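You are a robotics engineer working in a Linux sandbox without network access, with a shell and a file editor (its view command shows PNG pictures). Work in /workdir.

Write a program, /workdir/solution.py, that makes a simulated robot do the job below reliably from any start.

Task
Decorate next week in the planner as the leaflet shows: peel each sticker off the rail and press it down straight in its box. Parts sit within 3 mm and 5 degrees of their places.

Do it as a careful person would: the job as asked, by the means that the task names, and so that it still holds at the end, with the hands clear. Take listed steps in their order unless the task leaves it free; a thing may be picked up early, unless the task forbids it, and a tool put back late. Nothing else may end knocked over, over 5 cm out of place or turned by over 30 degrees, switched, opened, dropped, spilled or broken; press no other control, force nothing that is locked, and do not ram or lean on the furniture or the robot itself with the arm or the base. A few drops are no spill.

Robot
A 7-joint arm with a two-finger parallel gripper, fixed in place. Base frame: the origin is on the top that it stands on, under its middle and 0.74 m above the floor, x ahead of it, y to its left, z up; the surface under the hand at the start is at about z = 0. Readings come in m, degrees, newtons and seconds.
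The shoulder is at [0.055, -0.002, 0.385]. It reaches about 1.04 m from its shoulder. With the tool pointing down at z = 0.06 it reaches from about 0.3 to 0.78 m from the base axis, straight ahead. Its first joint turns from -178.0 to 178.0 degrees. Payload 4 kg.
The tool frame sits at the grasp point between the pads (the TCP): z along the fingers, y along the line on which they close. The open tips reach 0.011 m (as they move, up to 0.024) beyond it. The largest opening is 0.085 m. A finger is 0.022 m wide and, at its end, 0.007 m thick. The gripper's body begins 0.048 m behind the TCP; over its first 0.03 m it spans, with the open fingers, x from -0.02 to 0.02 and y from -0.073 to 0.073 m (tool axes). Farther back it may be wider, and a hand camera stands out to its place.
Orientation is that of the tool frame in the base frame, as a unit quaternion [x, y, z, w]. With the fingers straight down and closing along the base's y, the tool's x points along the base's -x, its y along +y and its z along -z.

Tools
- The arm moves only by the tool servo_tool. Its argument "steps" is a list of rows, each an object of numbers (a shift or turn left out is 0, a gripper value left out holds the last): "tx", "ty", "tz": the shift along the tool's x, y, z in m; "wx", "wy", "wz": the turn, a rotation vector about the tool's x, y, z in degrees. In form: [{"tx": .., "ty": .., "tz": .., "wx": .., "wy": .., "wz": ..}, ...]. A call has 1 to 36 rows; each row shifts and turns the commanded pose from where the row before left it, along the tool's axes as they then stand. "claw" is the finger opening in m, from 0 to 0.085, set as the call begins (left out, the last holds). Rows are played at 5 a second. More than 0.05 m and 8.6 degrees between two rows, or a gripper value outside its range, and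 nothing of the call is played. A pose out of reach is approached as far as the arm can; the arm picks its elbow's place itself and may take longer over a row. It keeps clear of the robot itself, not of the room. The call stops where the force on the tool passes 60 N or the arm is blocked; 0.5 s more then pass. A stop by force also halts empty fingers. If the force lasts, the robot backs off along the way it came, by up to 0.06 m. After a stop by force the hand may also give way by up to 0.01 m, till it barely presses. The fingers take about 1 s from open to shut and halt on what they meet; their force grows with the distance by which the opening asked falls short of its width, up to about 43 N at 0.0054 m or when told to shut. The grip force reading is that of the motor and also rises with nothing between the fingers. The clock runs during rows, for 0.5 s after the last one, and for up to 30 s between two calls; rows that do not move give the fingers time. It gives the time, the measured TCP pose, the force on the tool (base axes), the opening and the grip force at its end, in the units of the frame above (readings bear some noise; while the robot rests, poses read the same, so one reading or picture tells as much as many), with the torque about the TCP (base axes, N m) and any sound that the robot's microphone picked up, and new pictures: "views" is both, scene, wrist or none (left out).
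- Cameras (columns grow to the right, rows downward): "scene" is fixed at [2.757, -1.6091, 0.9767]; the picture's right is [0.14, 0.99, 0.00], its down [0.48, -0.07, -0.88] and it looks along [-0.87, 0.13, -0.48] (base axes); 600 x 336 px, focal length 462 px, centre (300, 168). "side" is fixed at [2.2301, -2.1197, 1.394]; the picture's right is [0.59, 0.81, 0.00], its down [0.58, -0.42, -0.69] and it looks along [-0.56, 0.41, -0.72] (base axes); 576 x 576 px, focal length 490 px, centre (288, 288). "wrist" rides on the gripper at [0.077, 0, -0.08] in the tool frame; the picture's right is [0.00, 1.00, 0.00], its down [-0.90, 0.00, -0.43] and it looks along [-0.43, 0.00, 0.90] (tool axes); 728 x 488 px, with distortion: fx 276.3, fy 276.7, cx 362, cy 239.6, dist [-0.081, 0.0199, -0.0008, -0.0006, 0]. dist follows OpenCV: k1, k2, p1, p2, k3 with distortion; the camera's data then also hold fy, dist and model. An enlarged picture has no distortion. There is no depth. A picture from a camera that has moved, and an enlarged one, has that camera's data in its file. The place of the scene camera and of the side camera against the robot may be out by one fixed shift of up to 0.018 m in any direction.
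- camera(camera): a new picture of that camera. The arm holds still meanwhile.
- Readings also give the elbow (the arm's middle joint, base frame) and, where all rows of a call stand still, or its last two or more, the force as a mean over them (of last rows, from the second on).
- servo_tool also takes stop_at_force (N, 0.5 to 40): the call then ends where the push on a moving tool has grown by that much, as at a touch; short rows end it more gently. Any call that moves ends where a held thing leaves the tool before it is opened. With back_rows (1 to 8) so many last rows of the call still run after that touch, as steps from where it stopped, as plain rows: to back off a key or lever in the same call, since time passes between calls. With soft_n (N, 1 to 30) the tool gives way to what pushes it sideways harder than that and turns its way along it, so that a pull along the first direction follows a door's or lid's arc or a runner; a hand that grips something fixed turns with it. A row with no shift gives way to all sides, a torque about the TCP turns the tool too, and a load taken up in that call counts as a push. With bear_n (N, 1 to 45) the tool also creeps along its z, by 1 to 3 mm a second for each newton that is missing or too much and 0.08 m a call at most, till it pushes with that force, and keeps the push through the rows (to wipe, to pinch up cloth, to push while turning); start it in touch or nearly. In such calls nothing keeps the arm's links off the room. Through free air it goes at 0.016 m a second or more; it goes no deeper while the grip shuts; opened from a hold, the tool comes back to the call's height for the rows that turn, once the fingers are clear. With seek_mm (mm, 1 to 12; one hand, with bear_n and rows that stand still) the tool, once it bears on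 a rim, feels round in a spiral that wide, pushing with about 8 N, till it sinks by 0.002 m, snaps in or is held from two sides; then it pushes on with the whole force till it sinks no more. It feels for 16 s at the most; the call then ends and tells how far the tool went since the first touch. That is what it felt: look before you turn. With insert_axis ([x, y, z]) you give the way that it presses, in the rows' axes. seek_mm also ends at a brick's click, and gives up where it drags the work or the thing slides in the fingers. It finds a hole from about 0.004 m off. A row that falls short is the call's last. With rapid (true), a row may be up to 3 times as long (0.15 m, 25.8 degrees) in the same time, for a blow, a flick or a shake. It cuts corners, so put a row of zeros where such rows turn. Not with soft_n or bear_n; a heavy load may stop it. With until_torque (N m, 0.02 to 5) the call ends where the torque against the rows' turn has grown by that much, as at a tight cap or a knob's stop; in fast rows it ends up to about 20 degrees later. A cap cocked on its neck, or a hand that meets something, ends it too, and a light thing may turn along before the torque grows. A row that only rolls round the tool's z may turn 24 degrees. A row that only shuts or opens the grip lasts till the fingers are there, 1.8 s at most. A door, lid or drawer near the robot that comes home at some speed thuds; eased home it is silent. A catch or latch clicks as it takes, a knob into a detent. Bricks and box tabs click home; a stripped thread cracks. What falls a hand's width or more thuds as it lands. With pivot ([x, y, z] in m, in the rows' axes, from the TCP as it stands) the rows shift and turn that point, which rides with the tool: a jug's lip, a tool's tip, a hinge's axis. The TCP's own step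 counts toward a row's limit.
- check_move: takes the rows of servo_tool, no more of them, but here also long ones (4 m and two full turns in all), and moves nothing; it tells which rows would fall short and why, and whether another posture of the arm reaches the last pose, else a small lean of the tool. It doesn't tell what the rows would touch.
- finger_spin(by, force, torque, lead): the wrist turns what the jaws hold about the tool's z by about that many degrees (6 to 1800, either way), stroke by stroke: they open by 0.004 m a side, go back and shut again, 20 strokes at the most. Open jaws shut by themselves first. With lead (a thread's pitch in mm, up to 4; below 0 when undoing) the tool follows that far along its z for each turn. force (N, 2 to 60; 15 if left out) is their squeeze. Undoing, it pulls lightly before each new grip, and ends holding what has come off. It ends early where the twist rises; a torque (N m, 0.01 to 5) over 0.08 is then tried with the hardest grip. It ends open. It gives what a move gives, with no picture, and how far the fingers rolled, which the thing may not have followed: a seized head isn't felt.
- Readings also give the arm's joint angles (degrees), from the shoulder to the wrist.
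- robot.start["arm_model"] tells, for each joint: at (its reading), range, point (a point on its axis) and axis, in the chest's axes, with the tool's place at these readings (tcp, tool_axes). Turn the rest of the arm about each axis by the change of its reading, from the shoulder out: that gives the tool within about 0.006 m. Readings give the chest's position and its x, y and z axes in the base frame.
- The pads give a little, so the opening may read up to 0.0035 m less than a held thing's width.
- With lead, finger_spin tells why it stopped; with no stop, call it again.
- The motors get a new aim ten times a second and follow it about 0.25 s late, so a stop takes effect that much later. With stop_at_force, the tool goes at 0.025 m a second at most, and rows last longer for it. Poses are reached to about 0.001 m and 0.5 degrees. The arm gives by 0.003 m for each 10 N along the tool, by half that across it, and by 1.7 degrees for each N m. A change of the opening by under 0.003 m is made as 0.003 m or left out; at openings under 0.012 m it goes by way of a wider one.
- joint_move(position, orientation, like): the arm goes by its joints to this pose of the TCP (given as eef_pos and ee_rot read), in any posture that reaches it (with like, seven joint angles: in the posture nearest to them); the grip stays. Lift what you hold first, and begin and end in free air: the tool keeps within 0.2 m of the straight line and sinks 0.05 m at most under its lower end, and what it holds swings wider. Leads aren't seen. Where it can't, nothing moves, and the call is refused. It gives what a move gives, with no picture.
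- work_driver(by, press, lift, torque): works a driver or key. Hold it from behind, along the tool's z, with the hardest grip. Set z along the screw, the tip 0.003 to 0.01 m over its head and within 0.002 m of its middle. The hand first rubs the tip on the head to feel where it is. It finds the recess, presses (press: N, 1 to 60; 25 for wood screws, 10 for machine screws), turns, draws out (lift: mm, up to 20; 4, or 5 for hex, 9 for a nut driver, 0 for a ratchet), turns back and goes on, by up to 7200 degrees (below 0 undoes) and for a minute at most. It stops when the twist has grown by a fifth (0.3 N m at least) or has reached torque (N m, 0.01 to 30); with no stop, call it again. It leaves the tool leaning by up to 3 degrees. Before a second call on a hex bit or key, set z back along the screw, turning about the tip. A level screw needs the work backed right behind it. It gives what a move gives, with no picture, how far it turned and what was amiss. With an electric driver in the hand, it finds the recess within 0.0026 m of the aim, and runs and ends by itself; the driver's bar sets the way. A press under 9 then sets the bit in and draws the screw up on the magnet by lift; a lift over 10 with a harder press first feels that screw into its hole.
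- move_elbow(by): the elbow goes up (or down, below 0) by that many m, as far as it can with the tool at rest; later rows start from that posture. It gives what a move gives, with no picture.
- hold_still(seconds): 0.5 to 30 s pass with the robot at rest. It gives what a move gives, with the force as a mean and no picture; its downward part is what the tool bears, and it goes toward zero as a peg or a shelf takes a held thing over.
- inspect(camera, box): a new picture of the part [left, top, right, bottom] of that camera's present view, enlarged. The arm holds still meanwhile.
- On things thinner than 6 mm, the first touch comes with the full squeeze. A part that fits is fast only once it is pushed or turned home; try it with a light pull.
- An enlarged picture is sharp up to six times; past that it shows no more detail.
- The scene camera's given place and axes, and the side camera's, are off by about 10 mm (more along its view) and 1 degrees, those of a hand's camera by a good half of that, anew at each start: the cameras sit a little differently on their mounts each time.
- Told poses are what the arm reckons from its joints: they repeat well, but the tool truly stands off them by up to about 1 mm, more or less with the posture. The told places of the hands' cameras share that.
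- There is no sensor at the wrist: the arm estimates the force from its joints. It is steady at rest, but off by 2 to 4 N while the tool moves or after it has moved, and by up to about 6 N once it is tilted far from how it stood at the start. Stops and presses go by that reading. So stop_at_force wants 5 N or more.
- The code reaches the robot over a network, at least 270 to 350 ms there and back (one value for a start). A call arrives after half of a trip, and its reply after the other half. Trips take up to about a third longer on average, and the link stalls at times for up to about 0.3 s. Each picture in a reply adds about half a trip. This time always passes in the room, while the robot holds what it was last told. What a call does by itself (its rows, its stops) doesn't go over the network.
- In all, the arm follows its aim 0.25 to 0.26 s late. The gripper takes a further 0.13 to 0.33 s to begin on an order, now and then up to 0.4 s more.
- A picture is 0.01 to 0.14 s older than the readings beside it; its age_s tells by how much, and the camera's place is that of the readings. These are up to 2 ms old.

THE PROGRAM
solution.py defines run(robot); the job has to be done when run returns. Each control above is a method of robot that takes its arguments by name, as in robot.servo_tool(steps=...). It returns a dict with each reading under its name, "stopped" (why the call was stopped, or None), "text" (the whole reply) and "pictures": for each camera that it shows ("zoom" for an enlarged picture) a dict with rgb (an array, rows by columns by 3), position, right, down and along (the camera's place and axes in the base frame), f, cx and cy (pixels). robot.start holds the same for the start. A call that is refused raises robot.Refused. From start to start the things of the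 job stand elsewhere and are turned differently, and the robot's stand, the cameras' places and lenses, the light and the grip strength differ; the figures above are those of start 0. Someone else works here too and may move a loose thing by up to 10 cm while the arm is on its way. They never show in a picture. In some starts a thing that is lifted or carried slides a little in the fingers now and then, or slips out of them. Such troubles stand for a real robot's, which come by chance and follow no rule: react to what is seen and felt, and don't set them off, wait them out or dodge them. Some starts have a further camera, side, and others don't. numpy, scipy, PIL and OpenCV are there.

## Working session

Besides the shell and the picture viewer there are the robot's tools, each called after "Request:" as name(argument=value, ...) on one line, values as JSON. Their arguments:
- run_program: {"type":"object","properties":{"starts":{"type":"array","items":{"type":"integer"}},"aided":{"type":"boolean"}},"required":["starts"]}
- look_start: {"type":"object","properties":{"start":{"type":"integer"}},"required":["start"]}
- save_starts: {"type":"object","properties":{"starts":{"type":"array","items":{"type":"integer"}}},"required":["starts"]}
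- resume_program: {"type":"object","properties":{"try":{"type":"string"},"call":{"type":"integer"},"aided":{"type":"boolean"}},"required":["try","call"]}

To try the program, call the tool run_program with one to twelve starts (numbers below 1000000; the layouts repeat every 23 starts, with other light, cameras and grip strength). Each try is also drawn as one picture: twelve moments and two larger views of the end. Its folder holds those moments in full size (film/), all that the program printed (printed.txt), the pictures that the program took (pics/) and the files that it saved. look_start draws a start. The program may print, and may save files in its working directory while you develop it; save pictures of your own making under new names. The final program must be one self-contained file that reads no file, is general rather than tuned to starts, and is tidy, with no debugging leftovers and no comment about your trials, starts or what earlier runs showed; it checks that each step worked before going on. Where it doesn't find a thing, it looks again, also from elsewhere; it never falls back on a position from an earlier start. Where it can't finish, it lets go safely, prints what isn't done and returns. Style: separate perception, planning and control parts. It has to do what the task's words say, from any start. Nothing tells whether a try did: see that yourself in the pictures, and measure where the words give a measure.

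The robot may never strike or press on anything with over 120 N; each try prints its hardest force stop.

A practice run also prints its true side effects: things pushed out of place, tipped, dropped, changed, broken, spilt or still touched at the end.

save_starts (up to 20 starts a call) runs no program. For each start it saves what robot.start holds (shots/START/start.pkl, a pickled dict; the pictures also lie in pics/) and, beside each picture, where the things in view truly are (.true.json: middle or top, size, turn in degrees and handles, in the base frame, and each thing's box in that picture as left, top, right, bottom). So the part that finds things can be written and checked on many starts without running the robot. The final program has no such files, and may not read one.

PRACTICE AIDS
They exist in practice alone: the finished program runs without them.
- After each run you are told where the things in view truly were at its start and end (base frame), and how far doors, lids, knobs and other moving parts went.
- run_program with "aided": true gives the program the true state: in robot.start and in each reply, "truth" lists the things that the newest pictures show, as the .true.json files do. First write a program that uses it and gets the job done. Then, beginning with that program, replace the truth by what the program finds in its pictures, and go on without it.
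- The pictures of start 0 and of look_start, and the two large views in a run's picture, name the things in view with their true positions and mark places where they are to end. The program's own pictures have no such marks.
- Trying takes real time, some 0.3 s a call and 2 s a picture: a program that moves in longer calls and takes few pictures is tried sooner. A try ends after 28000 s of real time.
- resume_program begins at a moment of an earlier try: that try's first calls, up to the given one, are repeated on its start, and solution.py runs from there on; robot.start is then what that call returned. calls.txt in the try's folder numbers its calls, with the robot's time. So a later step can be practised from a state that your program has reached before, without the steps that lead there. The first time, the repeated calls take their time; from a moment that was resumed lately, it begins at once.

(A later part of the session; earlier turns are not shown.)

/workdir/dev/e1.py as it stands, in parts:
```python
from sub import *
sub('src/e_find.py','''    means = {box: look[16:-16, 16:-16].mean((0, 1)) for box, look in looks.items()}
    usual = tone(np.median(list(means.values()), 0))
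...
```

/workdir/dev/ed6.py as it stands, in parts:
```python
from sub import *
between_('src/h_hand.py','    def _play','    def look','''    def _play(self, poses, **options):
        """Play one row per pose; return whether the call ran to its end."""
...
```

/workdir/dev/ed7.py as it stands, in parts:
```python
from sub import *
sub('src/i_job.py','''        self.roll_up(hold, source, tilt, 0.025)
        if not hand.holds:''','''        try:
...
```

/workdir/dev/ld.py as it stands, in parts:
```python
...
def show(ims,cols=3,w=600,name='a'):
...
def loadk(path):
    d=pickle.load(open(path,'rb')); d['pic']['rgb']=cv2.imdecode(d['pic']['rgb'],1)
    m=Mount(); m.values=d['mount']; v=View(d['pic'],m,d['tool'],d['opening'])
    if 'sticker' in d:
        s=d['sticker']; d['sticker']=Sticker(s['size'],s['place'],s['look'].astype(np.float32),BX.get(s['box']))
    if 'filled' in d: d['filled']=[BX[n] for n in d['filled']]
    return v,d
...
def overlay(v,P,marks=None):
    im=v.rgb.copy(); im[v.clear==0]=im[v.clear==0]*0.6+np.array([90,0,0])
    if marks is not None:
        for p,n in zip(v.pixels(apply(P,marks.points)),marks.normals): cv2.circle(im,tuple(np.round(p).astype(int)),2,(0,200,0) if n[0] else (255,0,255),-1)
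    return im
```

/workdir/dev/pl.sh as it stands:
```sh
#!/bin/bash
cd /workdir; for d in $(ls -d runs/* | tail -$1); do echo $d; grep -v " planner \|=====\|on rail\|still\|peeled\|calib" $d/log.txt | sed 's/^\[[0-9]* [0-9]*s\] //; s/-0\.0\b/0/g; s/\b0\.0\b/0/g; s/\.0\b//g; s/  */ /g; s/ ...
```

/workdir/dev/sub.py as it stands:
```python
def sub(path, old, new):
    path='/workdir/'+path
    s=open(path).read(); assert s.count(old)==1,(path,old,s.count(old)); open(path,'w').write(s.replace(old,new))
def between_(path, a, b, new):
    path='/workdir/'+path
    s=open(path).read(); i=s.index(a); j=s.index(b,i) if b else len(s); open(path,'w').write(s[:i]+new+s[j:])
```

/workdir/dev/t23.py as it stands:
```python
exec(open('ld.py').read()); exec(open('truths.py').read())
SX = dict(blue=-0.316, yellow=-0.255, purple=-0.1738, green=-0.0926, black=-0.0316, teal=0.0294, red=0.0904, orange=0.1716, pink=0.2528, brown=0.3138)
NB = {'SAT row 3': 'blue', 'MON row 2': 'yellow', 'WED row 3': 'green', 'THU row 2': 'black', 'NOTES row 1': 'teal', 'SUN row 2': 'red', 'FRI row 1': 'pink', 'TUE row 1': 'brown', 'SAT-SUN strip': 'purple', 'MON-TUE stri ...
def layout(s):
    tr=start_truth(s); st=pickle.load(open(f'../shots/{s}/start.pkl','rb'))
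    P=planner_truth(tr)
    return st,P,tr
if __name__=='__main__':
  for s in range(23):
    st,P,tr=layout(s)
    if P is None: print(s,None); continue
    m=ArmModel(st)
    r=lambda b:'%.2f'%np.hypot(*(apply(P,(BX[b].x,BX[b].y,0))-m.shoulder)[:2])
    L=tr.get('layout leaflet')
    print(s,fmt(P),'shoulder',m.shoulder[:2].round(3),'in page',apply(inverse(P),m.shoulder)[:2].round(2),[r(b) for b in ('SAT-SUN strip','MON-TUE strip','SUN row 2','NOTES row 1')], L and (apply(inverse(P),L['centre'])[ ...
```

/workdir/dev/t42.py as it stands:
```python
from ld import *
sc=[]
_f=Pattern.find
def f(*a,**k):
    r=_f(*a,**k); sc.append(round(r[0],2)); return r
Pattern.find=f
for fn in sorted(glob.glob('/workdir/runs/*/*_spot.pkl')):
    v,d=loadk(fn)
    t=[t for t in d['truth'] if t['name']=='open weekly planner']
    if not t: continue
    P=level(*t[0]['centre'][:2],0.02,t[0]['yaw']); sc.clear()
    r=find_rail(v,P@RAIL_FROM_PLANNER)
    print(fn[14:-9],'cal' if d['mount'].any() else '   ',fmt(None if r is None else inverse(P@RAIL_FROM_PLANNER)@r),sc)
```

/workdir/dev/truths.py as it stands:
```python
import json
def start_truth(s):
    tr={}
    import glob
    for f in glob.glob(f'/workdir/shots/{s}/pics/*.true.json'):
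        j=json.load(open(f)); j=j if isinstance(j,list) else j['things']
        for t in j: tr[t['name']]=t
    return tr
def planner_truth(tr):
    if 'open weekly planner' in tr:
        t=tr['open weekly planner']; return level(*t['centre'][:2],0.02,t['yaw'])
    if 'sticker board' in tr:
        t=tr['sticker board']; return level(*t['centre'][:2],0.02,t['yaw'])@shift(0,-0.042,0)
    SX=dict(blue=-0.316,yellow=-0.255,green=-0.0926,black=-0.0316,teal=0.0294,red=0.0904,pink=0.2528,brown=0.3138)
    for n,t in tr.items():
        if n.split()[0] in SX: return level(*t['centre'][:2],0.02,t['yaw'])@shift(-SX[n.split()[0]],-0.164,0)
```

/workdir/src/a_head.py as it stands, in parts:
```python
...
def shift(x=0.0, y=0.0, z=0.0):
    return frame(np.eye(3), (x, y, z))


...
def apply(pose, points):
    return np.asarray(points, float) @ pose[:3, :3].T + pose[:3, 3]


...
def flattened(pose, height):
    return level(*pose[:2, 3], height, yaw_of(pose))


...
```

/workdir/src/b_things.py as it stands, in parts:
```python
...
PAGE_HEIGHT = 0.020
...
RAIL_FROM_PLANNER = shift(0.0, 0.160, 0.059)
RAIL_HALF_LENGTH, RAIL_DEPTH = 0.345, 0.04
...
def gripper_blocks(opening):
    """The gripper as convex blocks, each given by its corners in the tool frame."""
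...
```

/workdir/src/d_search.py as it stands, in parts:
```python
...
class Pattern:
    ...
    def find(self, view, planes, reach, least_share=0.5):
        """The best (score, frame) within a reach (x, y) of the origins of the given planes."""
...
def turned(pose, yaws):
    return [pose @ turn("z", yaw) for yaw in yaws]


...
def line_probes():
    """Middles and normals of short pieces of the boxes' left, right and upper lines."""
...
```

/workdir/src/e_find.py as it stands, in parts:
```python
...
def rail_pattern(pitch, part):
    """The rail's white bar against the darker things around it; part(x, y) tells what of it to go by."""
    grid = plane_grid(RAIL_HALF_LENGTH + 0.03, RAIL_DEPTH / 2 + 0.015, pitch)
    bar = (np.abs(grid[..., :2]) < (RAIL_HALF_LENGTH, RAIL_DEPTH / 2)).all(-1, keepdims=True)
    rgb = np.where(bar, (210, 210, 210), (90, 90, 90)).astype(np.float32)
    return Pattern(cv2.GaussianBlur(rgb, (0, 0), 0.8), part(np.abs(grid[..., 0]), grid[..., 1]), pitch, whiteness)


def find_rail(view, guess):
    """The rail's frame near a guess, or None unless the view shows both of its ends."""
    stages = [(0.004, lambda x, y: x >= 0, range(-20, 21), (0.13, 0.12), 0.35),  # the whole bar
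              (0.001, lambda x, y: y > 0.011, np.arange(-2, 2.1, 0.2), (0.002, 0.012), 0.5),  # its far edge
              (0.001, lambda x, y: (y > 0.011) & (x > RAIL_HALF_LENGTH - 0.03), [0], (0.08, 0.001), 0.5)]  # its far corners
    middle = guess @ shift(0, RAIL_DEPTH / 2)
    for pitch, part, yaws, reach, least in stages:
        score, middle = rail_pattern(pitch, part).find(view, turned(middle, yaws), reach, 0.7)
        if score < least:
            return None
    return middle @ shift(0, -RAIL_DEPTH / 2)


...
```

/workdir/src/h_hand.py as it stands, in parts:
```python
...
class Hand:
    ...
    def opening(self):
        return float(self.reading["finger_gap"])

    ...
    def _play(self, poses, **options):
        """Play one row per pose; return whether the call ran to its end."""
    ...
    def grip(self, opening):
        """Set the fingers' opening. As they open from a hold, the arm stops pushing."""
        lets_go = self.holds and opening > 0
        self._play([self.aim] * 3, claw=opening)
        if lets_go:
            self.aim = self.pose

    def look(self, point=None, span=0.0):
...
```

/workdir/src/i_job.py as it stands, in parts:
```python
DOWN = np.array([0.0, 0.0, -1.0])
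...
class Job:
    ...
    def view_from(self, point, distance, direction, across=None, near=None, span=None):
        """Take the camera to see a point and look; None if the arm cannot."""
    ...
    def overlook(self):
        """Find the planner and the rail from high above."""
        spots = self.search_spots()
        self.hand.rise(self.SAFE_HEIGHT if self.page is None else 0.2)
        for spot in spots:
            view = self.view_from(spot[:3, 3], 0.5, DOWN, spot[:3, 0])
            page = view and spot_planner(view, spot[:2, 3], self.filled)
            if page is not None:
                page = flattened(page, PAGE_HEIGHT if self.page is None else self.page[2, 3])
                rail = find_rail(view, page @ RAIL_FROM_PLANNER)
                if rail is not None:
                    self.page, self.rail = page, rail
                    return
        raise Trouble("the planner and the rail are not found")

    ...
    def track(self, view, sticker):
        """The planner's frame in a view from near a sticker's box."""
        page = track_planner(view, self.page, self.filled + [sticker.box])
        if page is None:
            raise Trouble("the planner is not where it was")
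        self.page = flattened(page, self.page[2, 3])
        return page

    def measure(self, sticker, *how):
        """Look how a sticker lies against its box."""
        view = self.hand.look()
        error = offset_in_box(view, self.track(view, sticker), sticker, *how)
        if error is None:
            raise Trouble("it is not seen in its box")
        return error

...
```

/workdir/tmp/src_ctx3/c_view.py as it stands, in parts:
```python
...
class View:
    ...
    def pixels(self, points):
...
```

View /workdir/pics/a.png

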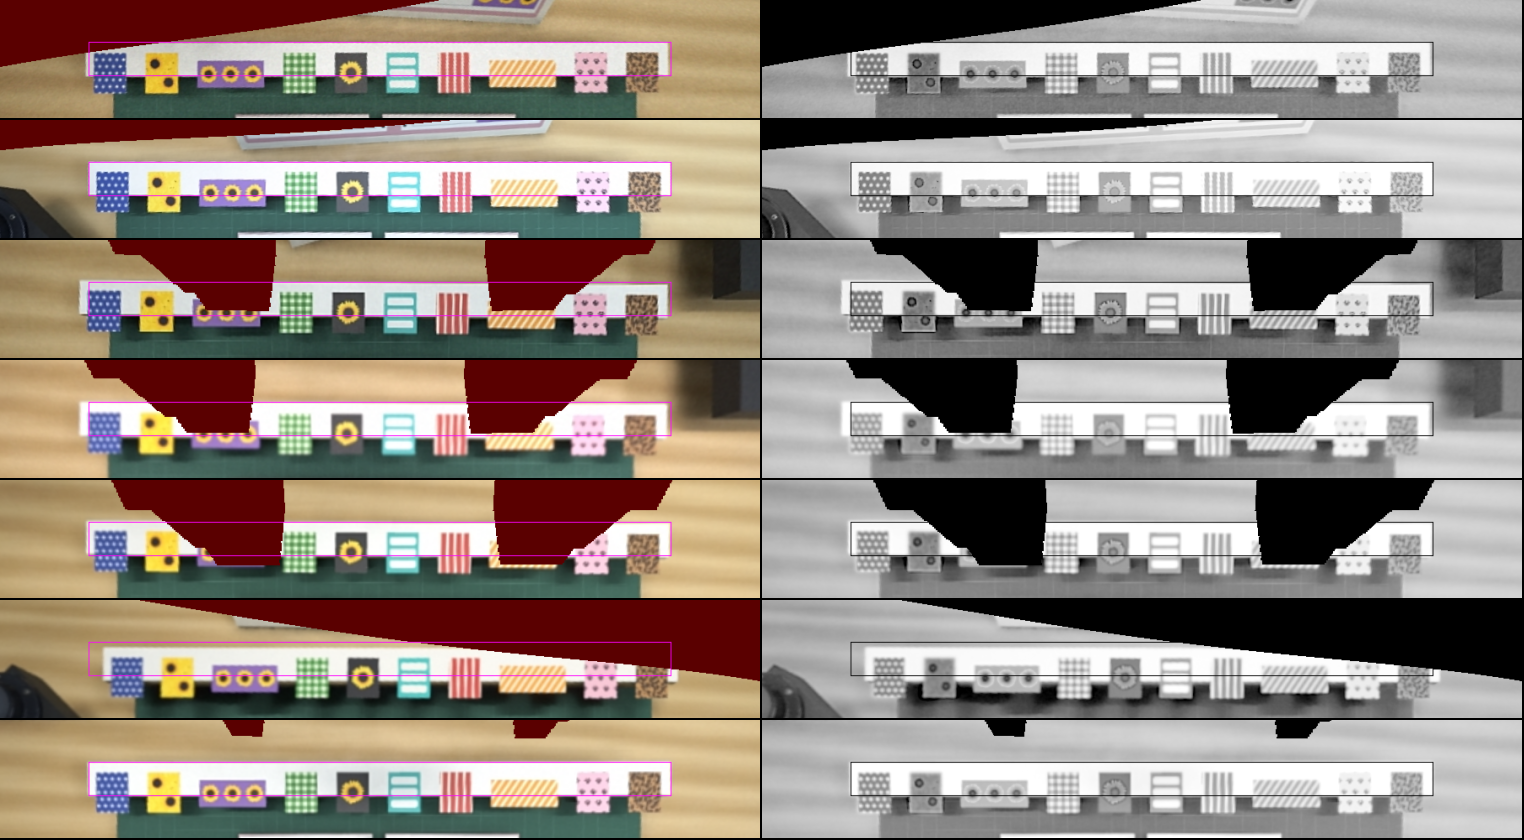

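```bash
cd /workdir/dev; cat > e2.py <<'E'
from sub import *
sub('src/e_find.py','''(210, 210, 210), (90, 90, 90))''','''(210, 210, 210), (130, 130, 130))''')
between_('src/e_find.py','    stages = [(0.004, lambda x, y: x >= 0','    return middle @ shift(0, -RAIL_DEPTH / 2)','''    stages = [(0.004, lambda x, y: x >= 0, range(-20, 21), (0.13, 0.12), 0.6, 0.35),  # the whole bar
              (0.001, lambda x, y: y > 0.011, np.arange(-2, 2.1, 0.2), (0.002, 0.012), 0.4, 0.6),  # its far edge
              (0.001, lambda x, y: (y > 0.011) & (x > RAIL_HALF_LENGTH - 0.03), [0], (0.08, 0.001), 0.8, 0.6)]  # its far corners
    middle = guess @ shift(0, RAIL_DEPTH / 2)
    for pitch, part, yaws, reach, least_share, least_score in stages:
        score, middle = rail_pattern(pitch, part).find(view, turned(middle, yaws), reach, least_share)
        if score < least_score:
            return None
''')
sub('src/i_job.py','''            if page is not None:
                page = flattened(page, PAGE_HEIGHT if self.page is None else self.page[2, 3])
                rail = find_rail(view, page @ RAIL_FROM_PLANNER)
                if rail is not None:
                    self.page, self.rail = page, rail
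                    return
''','''            if page is None:
                continue
            page = flattened(page, PAGE_HEIGHT if self.page is None else self.page[2, 3])
            guess = page @ RAIL_FROM_PLANNER
            rail = find_rail(view, guess)
            if rail is None:
                view = self.view_from(guess[:3, 3], 0.45, DOWN, guess[:3, 0])
                rail = view and find_rail(view, guess)
            if rail is not None:
                self.page, self.rail = page, rail
                return
''')
sub('src/h_hand.py','''        """Set the fingers' opening. As they open from a hold, the arm stops pushing."""
        lets_go = self.holds and opening > 0
        self._play([self.aim] * 3, claw=opening)
        if lets_go:
            self.aim = self.pose
''','''        self._play([self.aim] * 3, claw=opening)
''')
E
python3 e2.py; python3 t42.py | grep "None\|/003\|start18\|028_start5"; dev=1; sed -n '/=====/,$p' ../runs/028_start7/log.txt | cut -c1-200 | head -40
cat > t44.py <<'E'
from ld import *
ims=[]
for f in ['028_start7/065_hover','028_start7/082_notrack']:
    v,d=loadk('/workdir/runs/'+f+'.pkl'); im=overlay(v,d['page'])
    pts=line_probes()[0]
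    for p in v.pixels(apply(d['page'],pts)): cv2.circle(im,tuple(np.clip(np.round(p),-999,9999).astype(int)),2,(255,0,255),-1)
    ims.append(im)
show(ims,2,728)
E
python3 t44.py
```

```text
018_start0/003     (0.0 -2.0 0.0 | -0.0) [0.53, 0.95, 0.86]
019_start0/003     (0.0 -2.0 0.0 | -0.0) [0.52, 0.95, 0.86]
020_start0/003     (0.0 -2.0 0.0 | -0.0) [0.52, 0.95, 0.86]
022_start1/003     (-12.1 0.1 0.0 | -0.4) [0.45, 0.82, 0.77]
022_start16/003     (1.0 -2.0 0.0 | -0.0) [0.47, 0.84, 0.94]
022_start3/003     (-8.8 0.9 0.0 | 0.4) [0.54, 0.86, 0.66]
022_start5/003     (-6.8 -7.0 0.0 | 0.6) [0.45, 0.81, 0.68]
028_start0/003     (0.0 -2.0 0.0 | -0.0) [0.53, 0.95, 0.86]
028_start1/003     (-12.1 0.1 0.0 | -0.4) [0.45, 0.81, 0.77]
028_start16/003     (1.0 -2.0 0.0 | -0.0) [0.47, 0.84, 0.94]
028_start18/003     None [0.47, 0.14]
028_start18/019 cal None [0.52, 0.83, 0.49]
028_start18/040 cal (0.0 1.0 0.0 | -0.0) [0.5, 0.92, 0.75]
028_start18/146 cal (6.5 6.8 0.0 | -2.0) [0.52, 0.81, 0.95]
028_start18/174 cal (7.5 6.7 0.0 | -2.0) [0.5, 0.8, 0.94]
028_start18/202 cal (7.5 6.7 0.0 | -2.0) [0.52, 0.81, 0.94]
028_start2/003     None [0.53, 0.79, -1.0]
028_start5/003     (-6.8 -6.0 0.0 | 0.6) [0.45, 0.81, 0.67]
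028_start5/018 cal None [0.53, 0.84, 0.47]
028_start5/039 cal None [0.52, 0.84, 0.47]
028_start5/055 cal None [0.52, 0.84, 0.49]
028_start5/247 cal None [0.69, 0.86, -1.0]
028_start5/304 cal None [0.69, 0.85, -1.0]
028_start7/003     (-13.1 0.0 0.0 | -0.2) [0.48, 0.79, 0.72]
[44 107s] ===== blue real 144
[44 107s] plan 0/-60 side -1 tilts 35/68 [ 39.  82.   0.  50.  94.  60. -70.]
[48 117s] on rail (0.5 1.7 0.0 | -0.3)
[54 129s] still True -1.00
[56 132s] still True 0.77
[59 141s] peeled gap 0.0004
[61 144s] track (0.5 2.2 0.2 | -0.1) 0.87
[65 150s] track (-7.9 0.0 0.2 | 0.0) 0.72
[65 150s] hover 0.25 None T(8.2 7.0 11.3 | 0.3) t22 z23 pg (-7.9 0.0 0.2 | 0.0) 0.72 lag 0.0 
[65 150s] TROUBLE it is not seen in its box
[72 174s] guess 0.94 (526.7 395.5 20.0 | 0.0)
[72 174s]  planner (531.4 402.3 21.2 | 179.8) 137
[72 174s] spot (531.4 402.3 21.2 | 179.8) true (530.0 402.0 20.0 | 180.0)
[72 174s] rail at (-2.0 0.0 0.0 | -0.0) 0.82
[74 178s]  planner (531.5 402.1 20.9 | 179.8) 147
[74 178s] plan 0/-60 side -1 tilts 35/68 [  82.   62.    0.   92. -107.  -67.   53.]
[78 188s] track (0.5 1.9 0.2 | -0.1) 0.87
[82 194s] track None 0.73
[82 194s] TROUBLE the planner is not where it was
[88 208s] REFUSED joint_move it found no way there; nothing moved
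[92 217s] guess 0.96 (530.7 396.1 20.0 | 0.0)
[92 217s]  planner (531.7 402.6 21.3 | 179.8) 131
[92 217s] spot (531.7 402.6 21.3 | 179.8) true (530.0 402.0 20.0 | 180.0)
[92 217s] rail at (-2.0 -0.0 0.0 | -0.0) 0.83
[94 221s]  planner (531.8 402.3 20.9 | 179.8) 148
[94 221s] plan 0/-60 side -1 tilts 35/68 [  82.   62.    0.   92. -107.  -67.   53.]
[98 231s] track (0.9 2.2 0.2 | -0.1) 0.88
[102 237s] track None 0.73
[102 237s] TROUBLE the planner is not where it was
[108 252s] REFUSED joint_move it found no way there; nothing moved
[112 260s] guess 0.96 (530.6 396.0 20.0 | 0.0)
[112 260s]  planner (531.4 402.4 21.4 | 179.9) 104
[112 260s] spot (531.4 402.4 21.4 | 179.9) true (530.0 402.0 20.0 | 180.0)
[112 260s] rail at (-2.0 -0.0 0.0 | -0.0) 0.82
[114 264s]  planner (531.8 402.0 20.8 | 179.8) 147
[114 264s] plan 0/-60 side -1 tilts 35/68 [  82.   62.    0.   92. -107.  -67.   53.]
[118 275s] track (0.9 1.9 0.2 | -0.1) 0.88
[122 280s] track None 0.72
[122 280s] TROUBLE the planner is not where it was
[125 290s] TROUBLE the sticker for SAT row 3 stays in the fingers
```

View /workdir/pics/a.png

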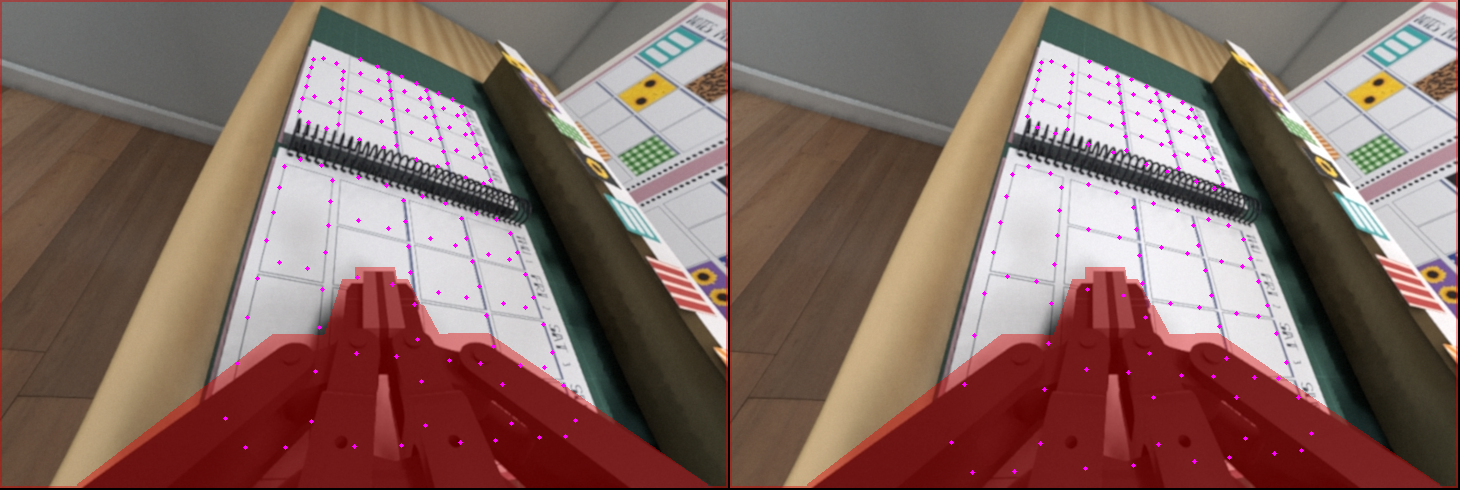

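```bash
cd /workdir; for s in 0 1 2 5 16 18 19; do awk -v s=$s '/=====/{n=$4; h=0; k=0} /\] plan /{p=$4" s"$6" "$8} /\] hover /{if(!h){printf "%s %-7s %-16s hov %s %s %s %s %s %s\n", s,n,p,$4,$5,$6,$7,$8,$9}; h=1}' runs/028_start$s/log.txt | sed 's/ 0.0 | / /; s/T(.*//'; done; cat dev/t31.py | head -40
```

```text
0 blue    0/45 s1 35/68    hov 0.48 None 
1 blue    0/-60 s-1 35/68  hov 0.41 None 
2 blue    0/-18 s-1 55/68  hov 0.87 (1.0 3.7 0.4)
2 yellow  0/-21 s-1 35/68  hov 0.85 (0.4 2.3 0.4)
2 green   0/0 s1 35/68     hov 0.89 (-1.3 0.5 -0.8)
2 black   0/0 s1 35/68     hov 0.92 (-0.8 1.5 -0.4)
5 yellow  0/0 s1 35/68     hov 0.93 (-1.0 -0.0 -0.0)
5 green   0/0 s1 35/68     hov 0.87 (-0.2 0.7 -0.0)
5 black   0/8 s1 35/68     hov 0.91 (-0.7 2.0 -0.0)
5 blue    0/30 s1 35/68    hov 0.85 (0.1 1.7 -1.2)
16 blue    0/-18 s-1 18/68  hov 0.82 (-0.2 -0.0 0.8)
16 yellow  0/-25 s-1 35/68  hov 0.82 (0.7 0.5 1.6)
16 green   0/0 s1 35/68     hov 0.83 (-0.5 0.0 0.0)
18 blue    0/-21 s-1 55/68  hov 0.89 (0.0 4.2 0.8)
18 yellow  0/-25 s-1 35/68  hov 0.84 (0.2 2.0 1.6)
19 blue    0/55 s1 35/68    hov 0.52 (7.2 3.7 -2.0)
exec(open('fake.py').read().split("class Fake")[0])
def table(n,col):
    st,P,tr=layout(n); m=ArmModel(st); R=P@RAIL_FROM_PLANNER
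    S={c:Sticker(BX[b].size,shift(SX[c],0.004 if BX[b].size==TALL else 0.0025),None,BX[b]) for b,c in NB.items()}
    s=S[col]; room=Room(m,P,R,[k for c,k in S.items() if c!=col and (s.size==TALL or k.size==WIDE)])
    print(n,col,'shoulder in page',apply(inverse(P),m.shoulder).round(3), m.limits[[1,3,5]].ravel())
    def f(legs):
        bends=[m.elbow_bend(g) for g,_ in legs]
        ps=m.postures(legs[0][0]); r=min([room.rate(p,legs) for p in ps],default=9)
        return '%4.1f(%3d-%3d)'%(min(r,9),min(bends),max(bends))
    hs=[(0,side*k,side) for side in(1,-1) for k in(0,8,15,19,23,30,38)] if s.size==TALL else [(90*e,e*k,sd) for e in(1,-1) for k,sd in ((4,e),(8,e),(8,-e),(14,e),(22,e),(32,e),(44,e))]
    for h in hs:
        hold=Hold(s.size,*h); a=[];b=[]
        for pick in (12,18,26,35,45): a.append(f(Plan(hold,pick,68).legs(R@s.place,P@s.box.place)[:4]))
        for lay in ((62,68,76,84) if s.size==TALL else (50,64,80,88)): b.append(f(Plan(hold,35,lay).legs(None,P@s.box.place)))
        print('%-13s'%str(h),' '.join(a),'|',' '.join(b))
table(2,'blue'); table(2,'purple')
```

```bash
cd /workdir; cat dev/fake.py; cat dev/t36.py
```

```text
"""kinematic dry run of the whole job: python3 fake.py layouts..."""
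exec(open('ld.py').read()); exec(open('truths.py').read()); exec(open('t23.py').read().split("if __name__")[0].split("\n",1)[1])
class Fake:
    class Refused(Exception): pass
    def __init__(s,st):
        s.start=st; s.m=ArmModel(st); s.q=np.array(st['joint angles'],float); s.cmd=s.m.tool; s.gap=0.085; s.held=False; s.t=0; s.job=None; s.mingap=1; s.maxstrain=0
    def rep(s,stopped=None):
        T=s.m.forward(s.q)[0]
        return {'eef_pos':T[:3,3].tolist(),'ee_rot':Rotation.from_matrix(T[:3,:3]).as_quat().tolist(),'joint angles':s.q.tolist(),'finger_gap':max(s.gap,0.0005*s.held),'stopped':stopped}
    def servo_tool(s,steps,claw=None,**k):
        assert 1<=len(steps)<=36
        if claw is not None: s.gap=claw
        for r in steps:
            v=np.array([r.get(k,0) for k in ('tx','ty','tz','wx','wy','wz')]); assert np.linalg.norm(v[:3])<=0.05 and np.linalg.norm(v[3:])<=8.6
            s.cmd=s.cmd@nudge(np.r_[v[:3],np.radians(v[3:])]); q=s.m.solve(s.cmd,s.q); s.t+=0.2
            if q is not None: s.q=q; s.maxstrain=max(s.maxstrain,s.m.strain(q))
        s.t+=0.9
        return s.rep()
    def joint_move(s,position,orientation,like):
        s.t+=1+np.abs(np.array(like)-s.q).max()/40; s.q=np.array(like); s.cmd=s.m.forward(s.q)[0]; return s.rep()
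def dry(n,P=None):
    st,P0,tr=layout(n)
    if P is None: P=P0
    if P is None: return 'no truth'
    R=P@RAIL_FROM_PLANNER; rb=Fake(st); job=Job(rb); out=[]; G=globals()
    S=lambda: [Sticker(BX[b].size,shift(SX[c],0.004 if BX[b].size==TALL else 0.0025),None,BX[b]) for b,c in sorted(NB.items(),key=lambda i:SX[i[1]]) if BX[b] not in job.filled]
    Hand.look=lambda s,*a: 'view'
    Hand.press=lambda s,g,give: s._follow(g,0.005)
    G.update(spot_planner=lambda *a:P, find_rail=lambda *a:R, find_planner=lambda *a:(P,'m'), calibrate=lambda m,p:(np.zeros(6),P,0), find_leaflet=lambda *a:R,
      read_leaflet=lambda *a:{BX[b]:1 for b in NB}, find_stickers=lambda *a:S(), assign_boxes=lambda *a:[], find_on_rail=lambda v,r,s:(r@s.place,None), is_on_rail=lambda *a:True,
      track_planner=lambda *a:P, offset_in_box=lambda *a:np.eye(4), guess_planner=lambda *a:(1,P))
    def peel(sticker,tried):
        rb.held=True; out.append(NB[sticker.box.name][:3])
        try: p=Job.peel(job,sticker,tried)
        except Trouble as e: rb.held=False; out[-1]+='!'+str(e)[-14:]; raise
        out[-1]+=' %s%d%s%s'%({0:'',90:'L',-90:'R'}[round(yaw_of(p.hold.strip))],p.hold.skew,'' if p.pick_tilt==35 else 'p%d'%p.pick_tilt,'' if p.lay_tilt in(68,64) else 'l%d'%p.lay_tilt); return p
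    def lay(s,p): Job.lay(job,s,p); rb.held=False
    job.peel,job.lay=peel,lay
    t0=time.time()
    try: job.decorate()
    except Trouble as e: out.append('STOP '+str(e))
    return '%d/10 t%.0f cpu%.0f st%.1f '%(len(job.results),rb.t,time.time()-t0,rb.maxstrain)+', '.join(out)
if __name__=='__main__':
    _print=print; print=lambda *a:None
    for n in sys.argv[1:]: _print(n,dry(int(n)),flush=True)
exec(open('ld.py').read())
def crop(f):
    v,d=loadk(f); s=d['sticker']; B=d['page']@s.box.place
    c=v.pixels(B[:3,3]); h=0.05/v.pixel_size(B[:3,3]); k=150/h; o=c-h
    im=v.rgb.copy(); im[v.clear==0]=im[v.clear==0]*0.8+np.array([50,0,0])
    im=cv2.warpAffine(im,np.array([[k,0,-k*o[0]],[0,k,-k*o[1]]]),(300,300),flags=cv2.INTER_CUBIC)
    q=(v.pixels(apply(B,[(x*s.size[0]/2,y*s.size[1]/2,0) for x,y in((-1,-1),(1,-1),(1,1),(-1,1))]))-o)*k
    for p in q: cv2.circle(im,tuple(np.round(p).astype(int)),2,(0,255,0),-1)
    cv2.putText(im,f.split('runs/')[1][4:-4].replace('start',''),(3,14),0,0.5,(255,0,255))
    return im
if __name__=='__main__':
    show([crop(glob.glob('../runs/%s*.pkl'%a)[0]) for a in sys.argv[1:]],4,300)
```

```bash
cd /workdir/dev; nproc; time (seq 0 22 | xargs -P 8 -n 3 python3 fake.py | sort -n | sed 's/ t[0-9]* cpu[0-9]* / /')
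```

```text
2
0 10/10 st0.5 blu 45, yel 0, gre 15, bla 15, tea 15, red 38, pin 45, bro 55, pur R-8l56, ora R-8
1 10/10 st0.1 blu -60, yel -50, gre -30, bla -15, tea -30, red -8, pin 0, bro -15, pur L8, ora L14l50
2 10/10 st1.0 blu -18p55, yel -25, gre 0, bla 0, tea -8, red 0, pin 15, bro 18, pur L8l86, ora R-44l72
3 10/10 st0.5 blu -60, yel -50, gre -30, bla -15, tea -30, red -8, pin 0, bro -15, pur L8, ora L8
4 10/10 st0.9 blu 45, yel 0, gre 15, bla 18, tea 15, red 45, pin 50, bro 60p45, pur R-8l56, ora R-8
5 10/10 st0.7 blu 30, yel 0, gre 0, bla 8, tea 8, red 25, pin 38, bro 50, pur R-14, ora R-8
6 10/10 st0.2 blu 25, yel 0, gre 0, bla 0, tea 8, red 18, pin 30, bro 38, pur R-14, ora R-8
7 10/10 st0.1 blu -60, yel -50, gre -30, bla -15, tea -30, red -8, pin 0, bro -15, pur L8, ora L14l50
8 10/10 st0.1 blu -60, yel -50, gre -30, bla -15, tea -30, red -8, pin 0, bro -15, pur L8, ora L14l50
9 10/10 st0.5 blu -60, yel -50, gre -30, bla -15, tea -30, red -8, pin 0, bro -15, pur L8, ora L8
10 10/10 st0.7 blu 30, yel 0, gre 0, bla 8, tea 8, red 25, pin 38, bro 50, pur R-14, ora R-8
11 10/10 st0.2 blu 38, yel 0, gre 8, bla 8, tea 15, red 30, pin 38, bro 50, pur R-14l56, ora R-8
12 10/10 st0.8 blu 38, yel 0, gre 15, bla 15, tea 15, red 38, pin 50, bro 60, pur R-14l56, ora R-8
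13 10/10 st0.8 blu 38, yel 0, gre 15, bla 15, tea 15, red 38, pin 50, bro 60, pur R-14l56, ora R-8
14 10/10 st0.7 blu -55, yel -45, gre -25, bla -8, tea -25, red 0, pin 0, bro -8, pur L8, ora L14
15 10/10 st0.5 blu -60, yel -50, gre -30, bla -15, tea -30, red -8, pin 0, bro -15, pur L8, ora L8
16 10/10 st0.7 blu -21p26, yel -25, gre 0, bla 0, tea -15, red 0, pin 8, bro 15, pur L8l86, ora R-44
17 10/10 st0.9 blu 45, yel 0, gre 15, bla 18, tea 15, red 45, pin 50, bro 60p45, pur R-8l56, ora R-8
18 10/10 st1.0 blu -21p55, yel -25, gre 0, bla 0, tea -8, red 0, pin 15, bro 15, pur L8l86, ora R-44l72
19 10/10 st0.6 blu 55, yel 0, gre 21, bla 25, tea 21, red 50, pin 55, bro 60p45, pur R-8l50, ora R-8
20 10/10 st0.7 blu 30, yel 0, gre 0, bla 8, tea 8, red 25, pin 38, bro 50, pur R-14, ora R-8
21 10/10 st0.7 blu 30, yel 0, gre 0, bla 8, tea 8, red 25, pin 38, bro 50, pur R-14, ora R-8
22 10/10 st0.4 blu -55, yel -45, gre -25, bla -15, tea -25, red 0, pin 0, bro -8, pur L8, ora L14p26l56
real	1m12.730s
user	2m22.573s
sys	0m0.870s
```

```bash
cd /workdir/dev; ls ../runs/028_start5/*seat* ../runs/028_start2/*seat* | sed 's/.*start//' | tr '\n' ' '; cat > t45.py <<'E'
from ld import *
ims=[]
for f in sys.argv[1:]:
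    v,d=loadk(glob.glob('/workdir/runs/'+f+'*.pkl')[0]); k=3
    im=cv2.resize(255*(v.rgb/255)**0.6,None,fx=k,fy=k,interpolation=cv2.INTER_CUBIC)
    for i,b in enumerate(gripper_blocks(v.opening)):
        h=cv2.convexHull(np.round((v.pixels(apply(v.tool,b))+0.5)*k).astype(np.int32)); cv2.polylines(im,[h],True,[(255,0,0),(0,255,0),(0,0,255),(255,0,255),(255,255,0),(0,255,255)][i//2],1)
    ims.append(im[240*k:420*k,240*k:490*k])
show(ims,2,750)
E
python3 t45.py 028_start7/082 $(ls ../runs/028_start5/*seat13* ../runs/028_start2/*seat13* | sed 's/.*runs.//; s/_seat.*//' | sed -n '1p;$p') $(ls ../runs/028_start2/*seat0* | sed 's/.*runs.//; s/_seat.*//' | sed -n '1p')
```

```text
2/079_seat0.pkl 2/081_seat5.pkl 2/083_seat13.pkl 2/120_seat0.pkl 2/122_seat4.pkl 2/124_seat13.pkl 2/159_seat0.pkl 2/161_seat5.pkl 2/163_seat13.pkl 2/204_seat0.pkl 2/206_seat5.pkl 2/208_seat13.pkl 5/087_seat0.pkl 5/089_seat5.pkl 5/091_seat13.pkl 5/126_seat0.pkl 5/128_seat5.pkl 5/130_seat13.pkl 5/165_seat0.pkl 5/167_seat5.pkl 5/169_seat13.pkl 5/215_seat0.pkl 5/217_seat5.pkl 5/219_seat13.pkl 5/235_seat1.pkl 5/237_seat5.pkl 5/262_seat0.pkl 5/264_seat5.pkl 5/279_seat0.pkl 5/294_seat0.pkl 5/296_seat3.pkl 5/318_seat0.pkl 5/320_seat5.pkl 5/322_seat13.pkl Traceback (most recent call last):
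  File "/workdir/dev/t45.py", line 6, in <module>
    for i,b in enumerate(gripper_blocks(v.opening)):
                                        ^^^^^^^^^
AttributeError: 'View' object has no attribute 'opening'
```

View /workdir/pics/a.png

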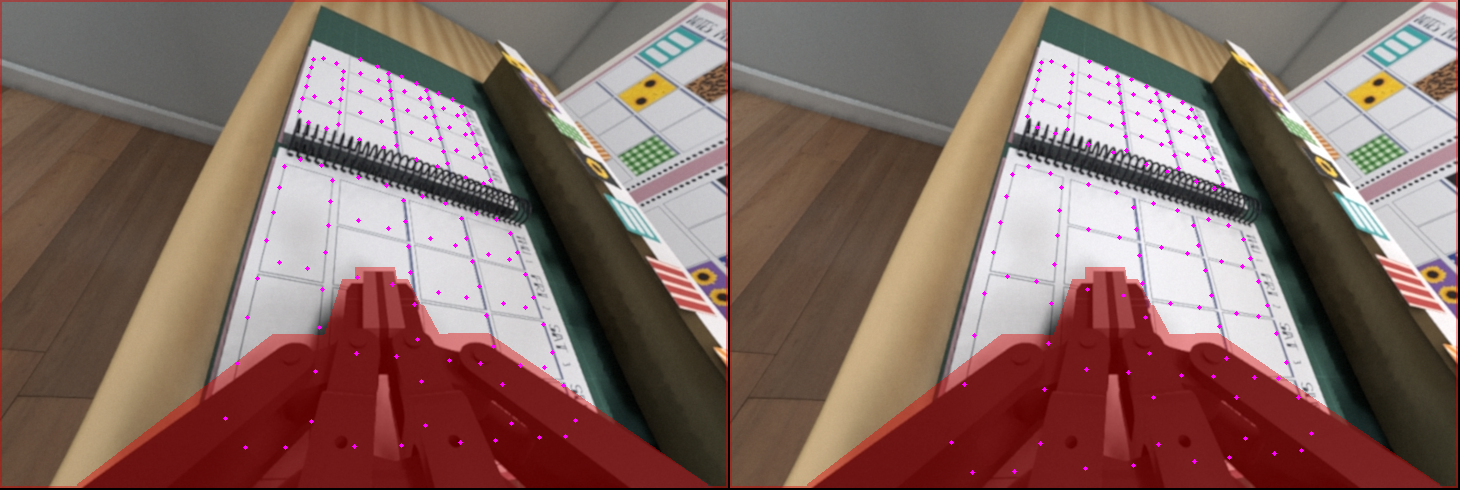

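```bash
cd /workdir/dev; sed -i "s/v.opening/d['opening']/" t45.py; python3 t45.py 028_start7/082 028_start5/215 028_start5/219 028_start2/124 && echo ok
```

```text
ok
```

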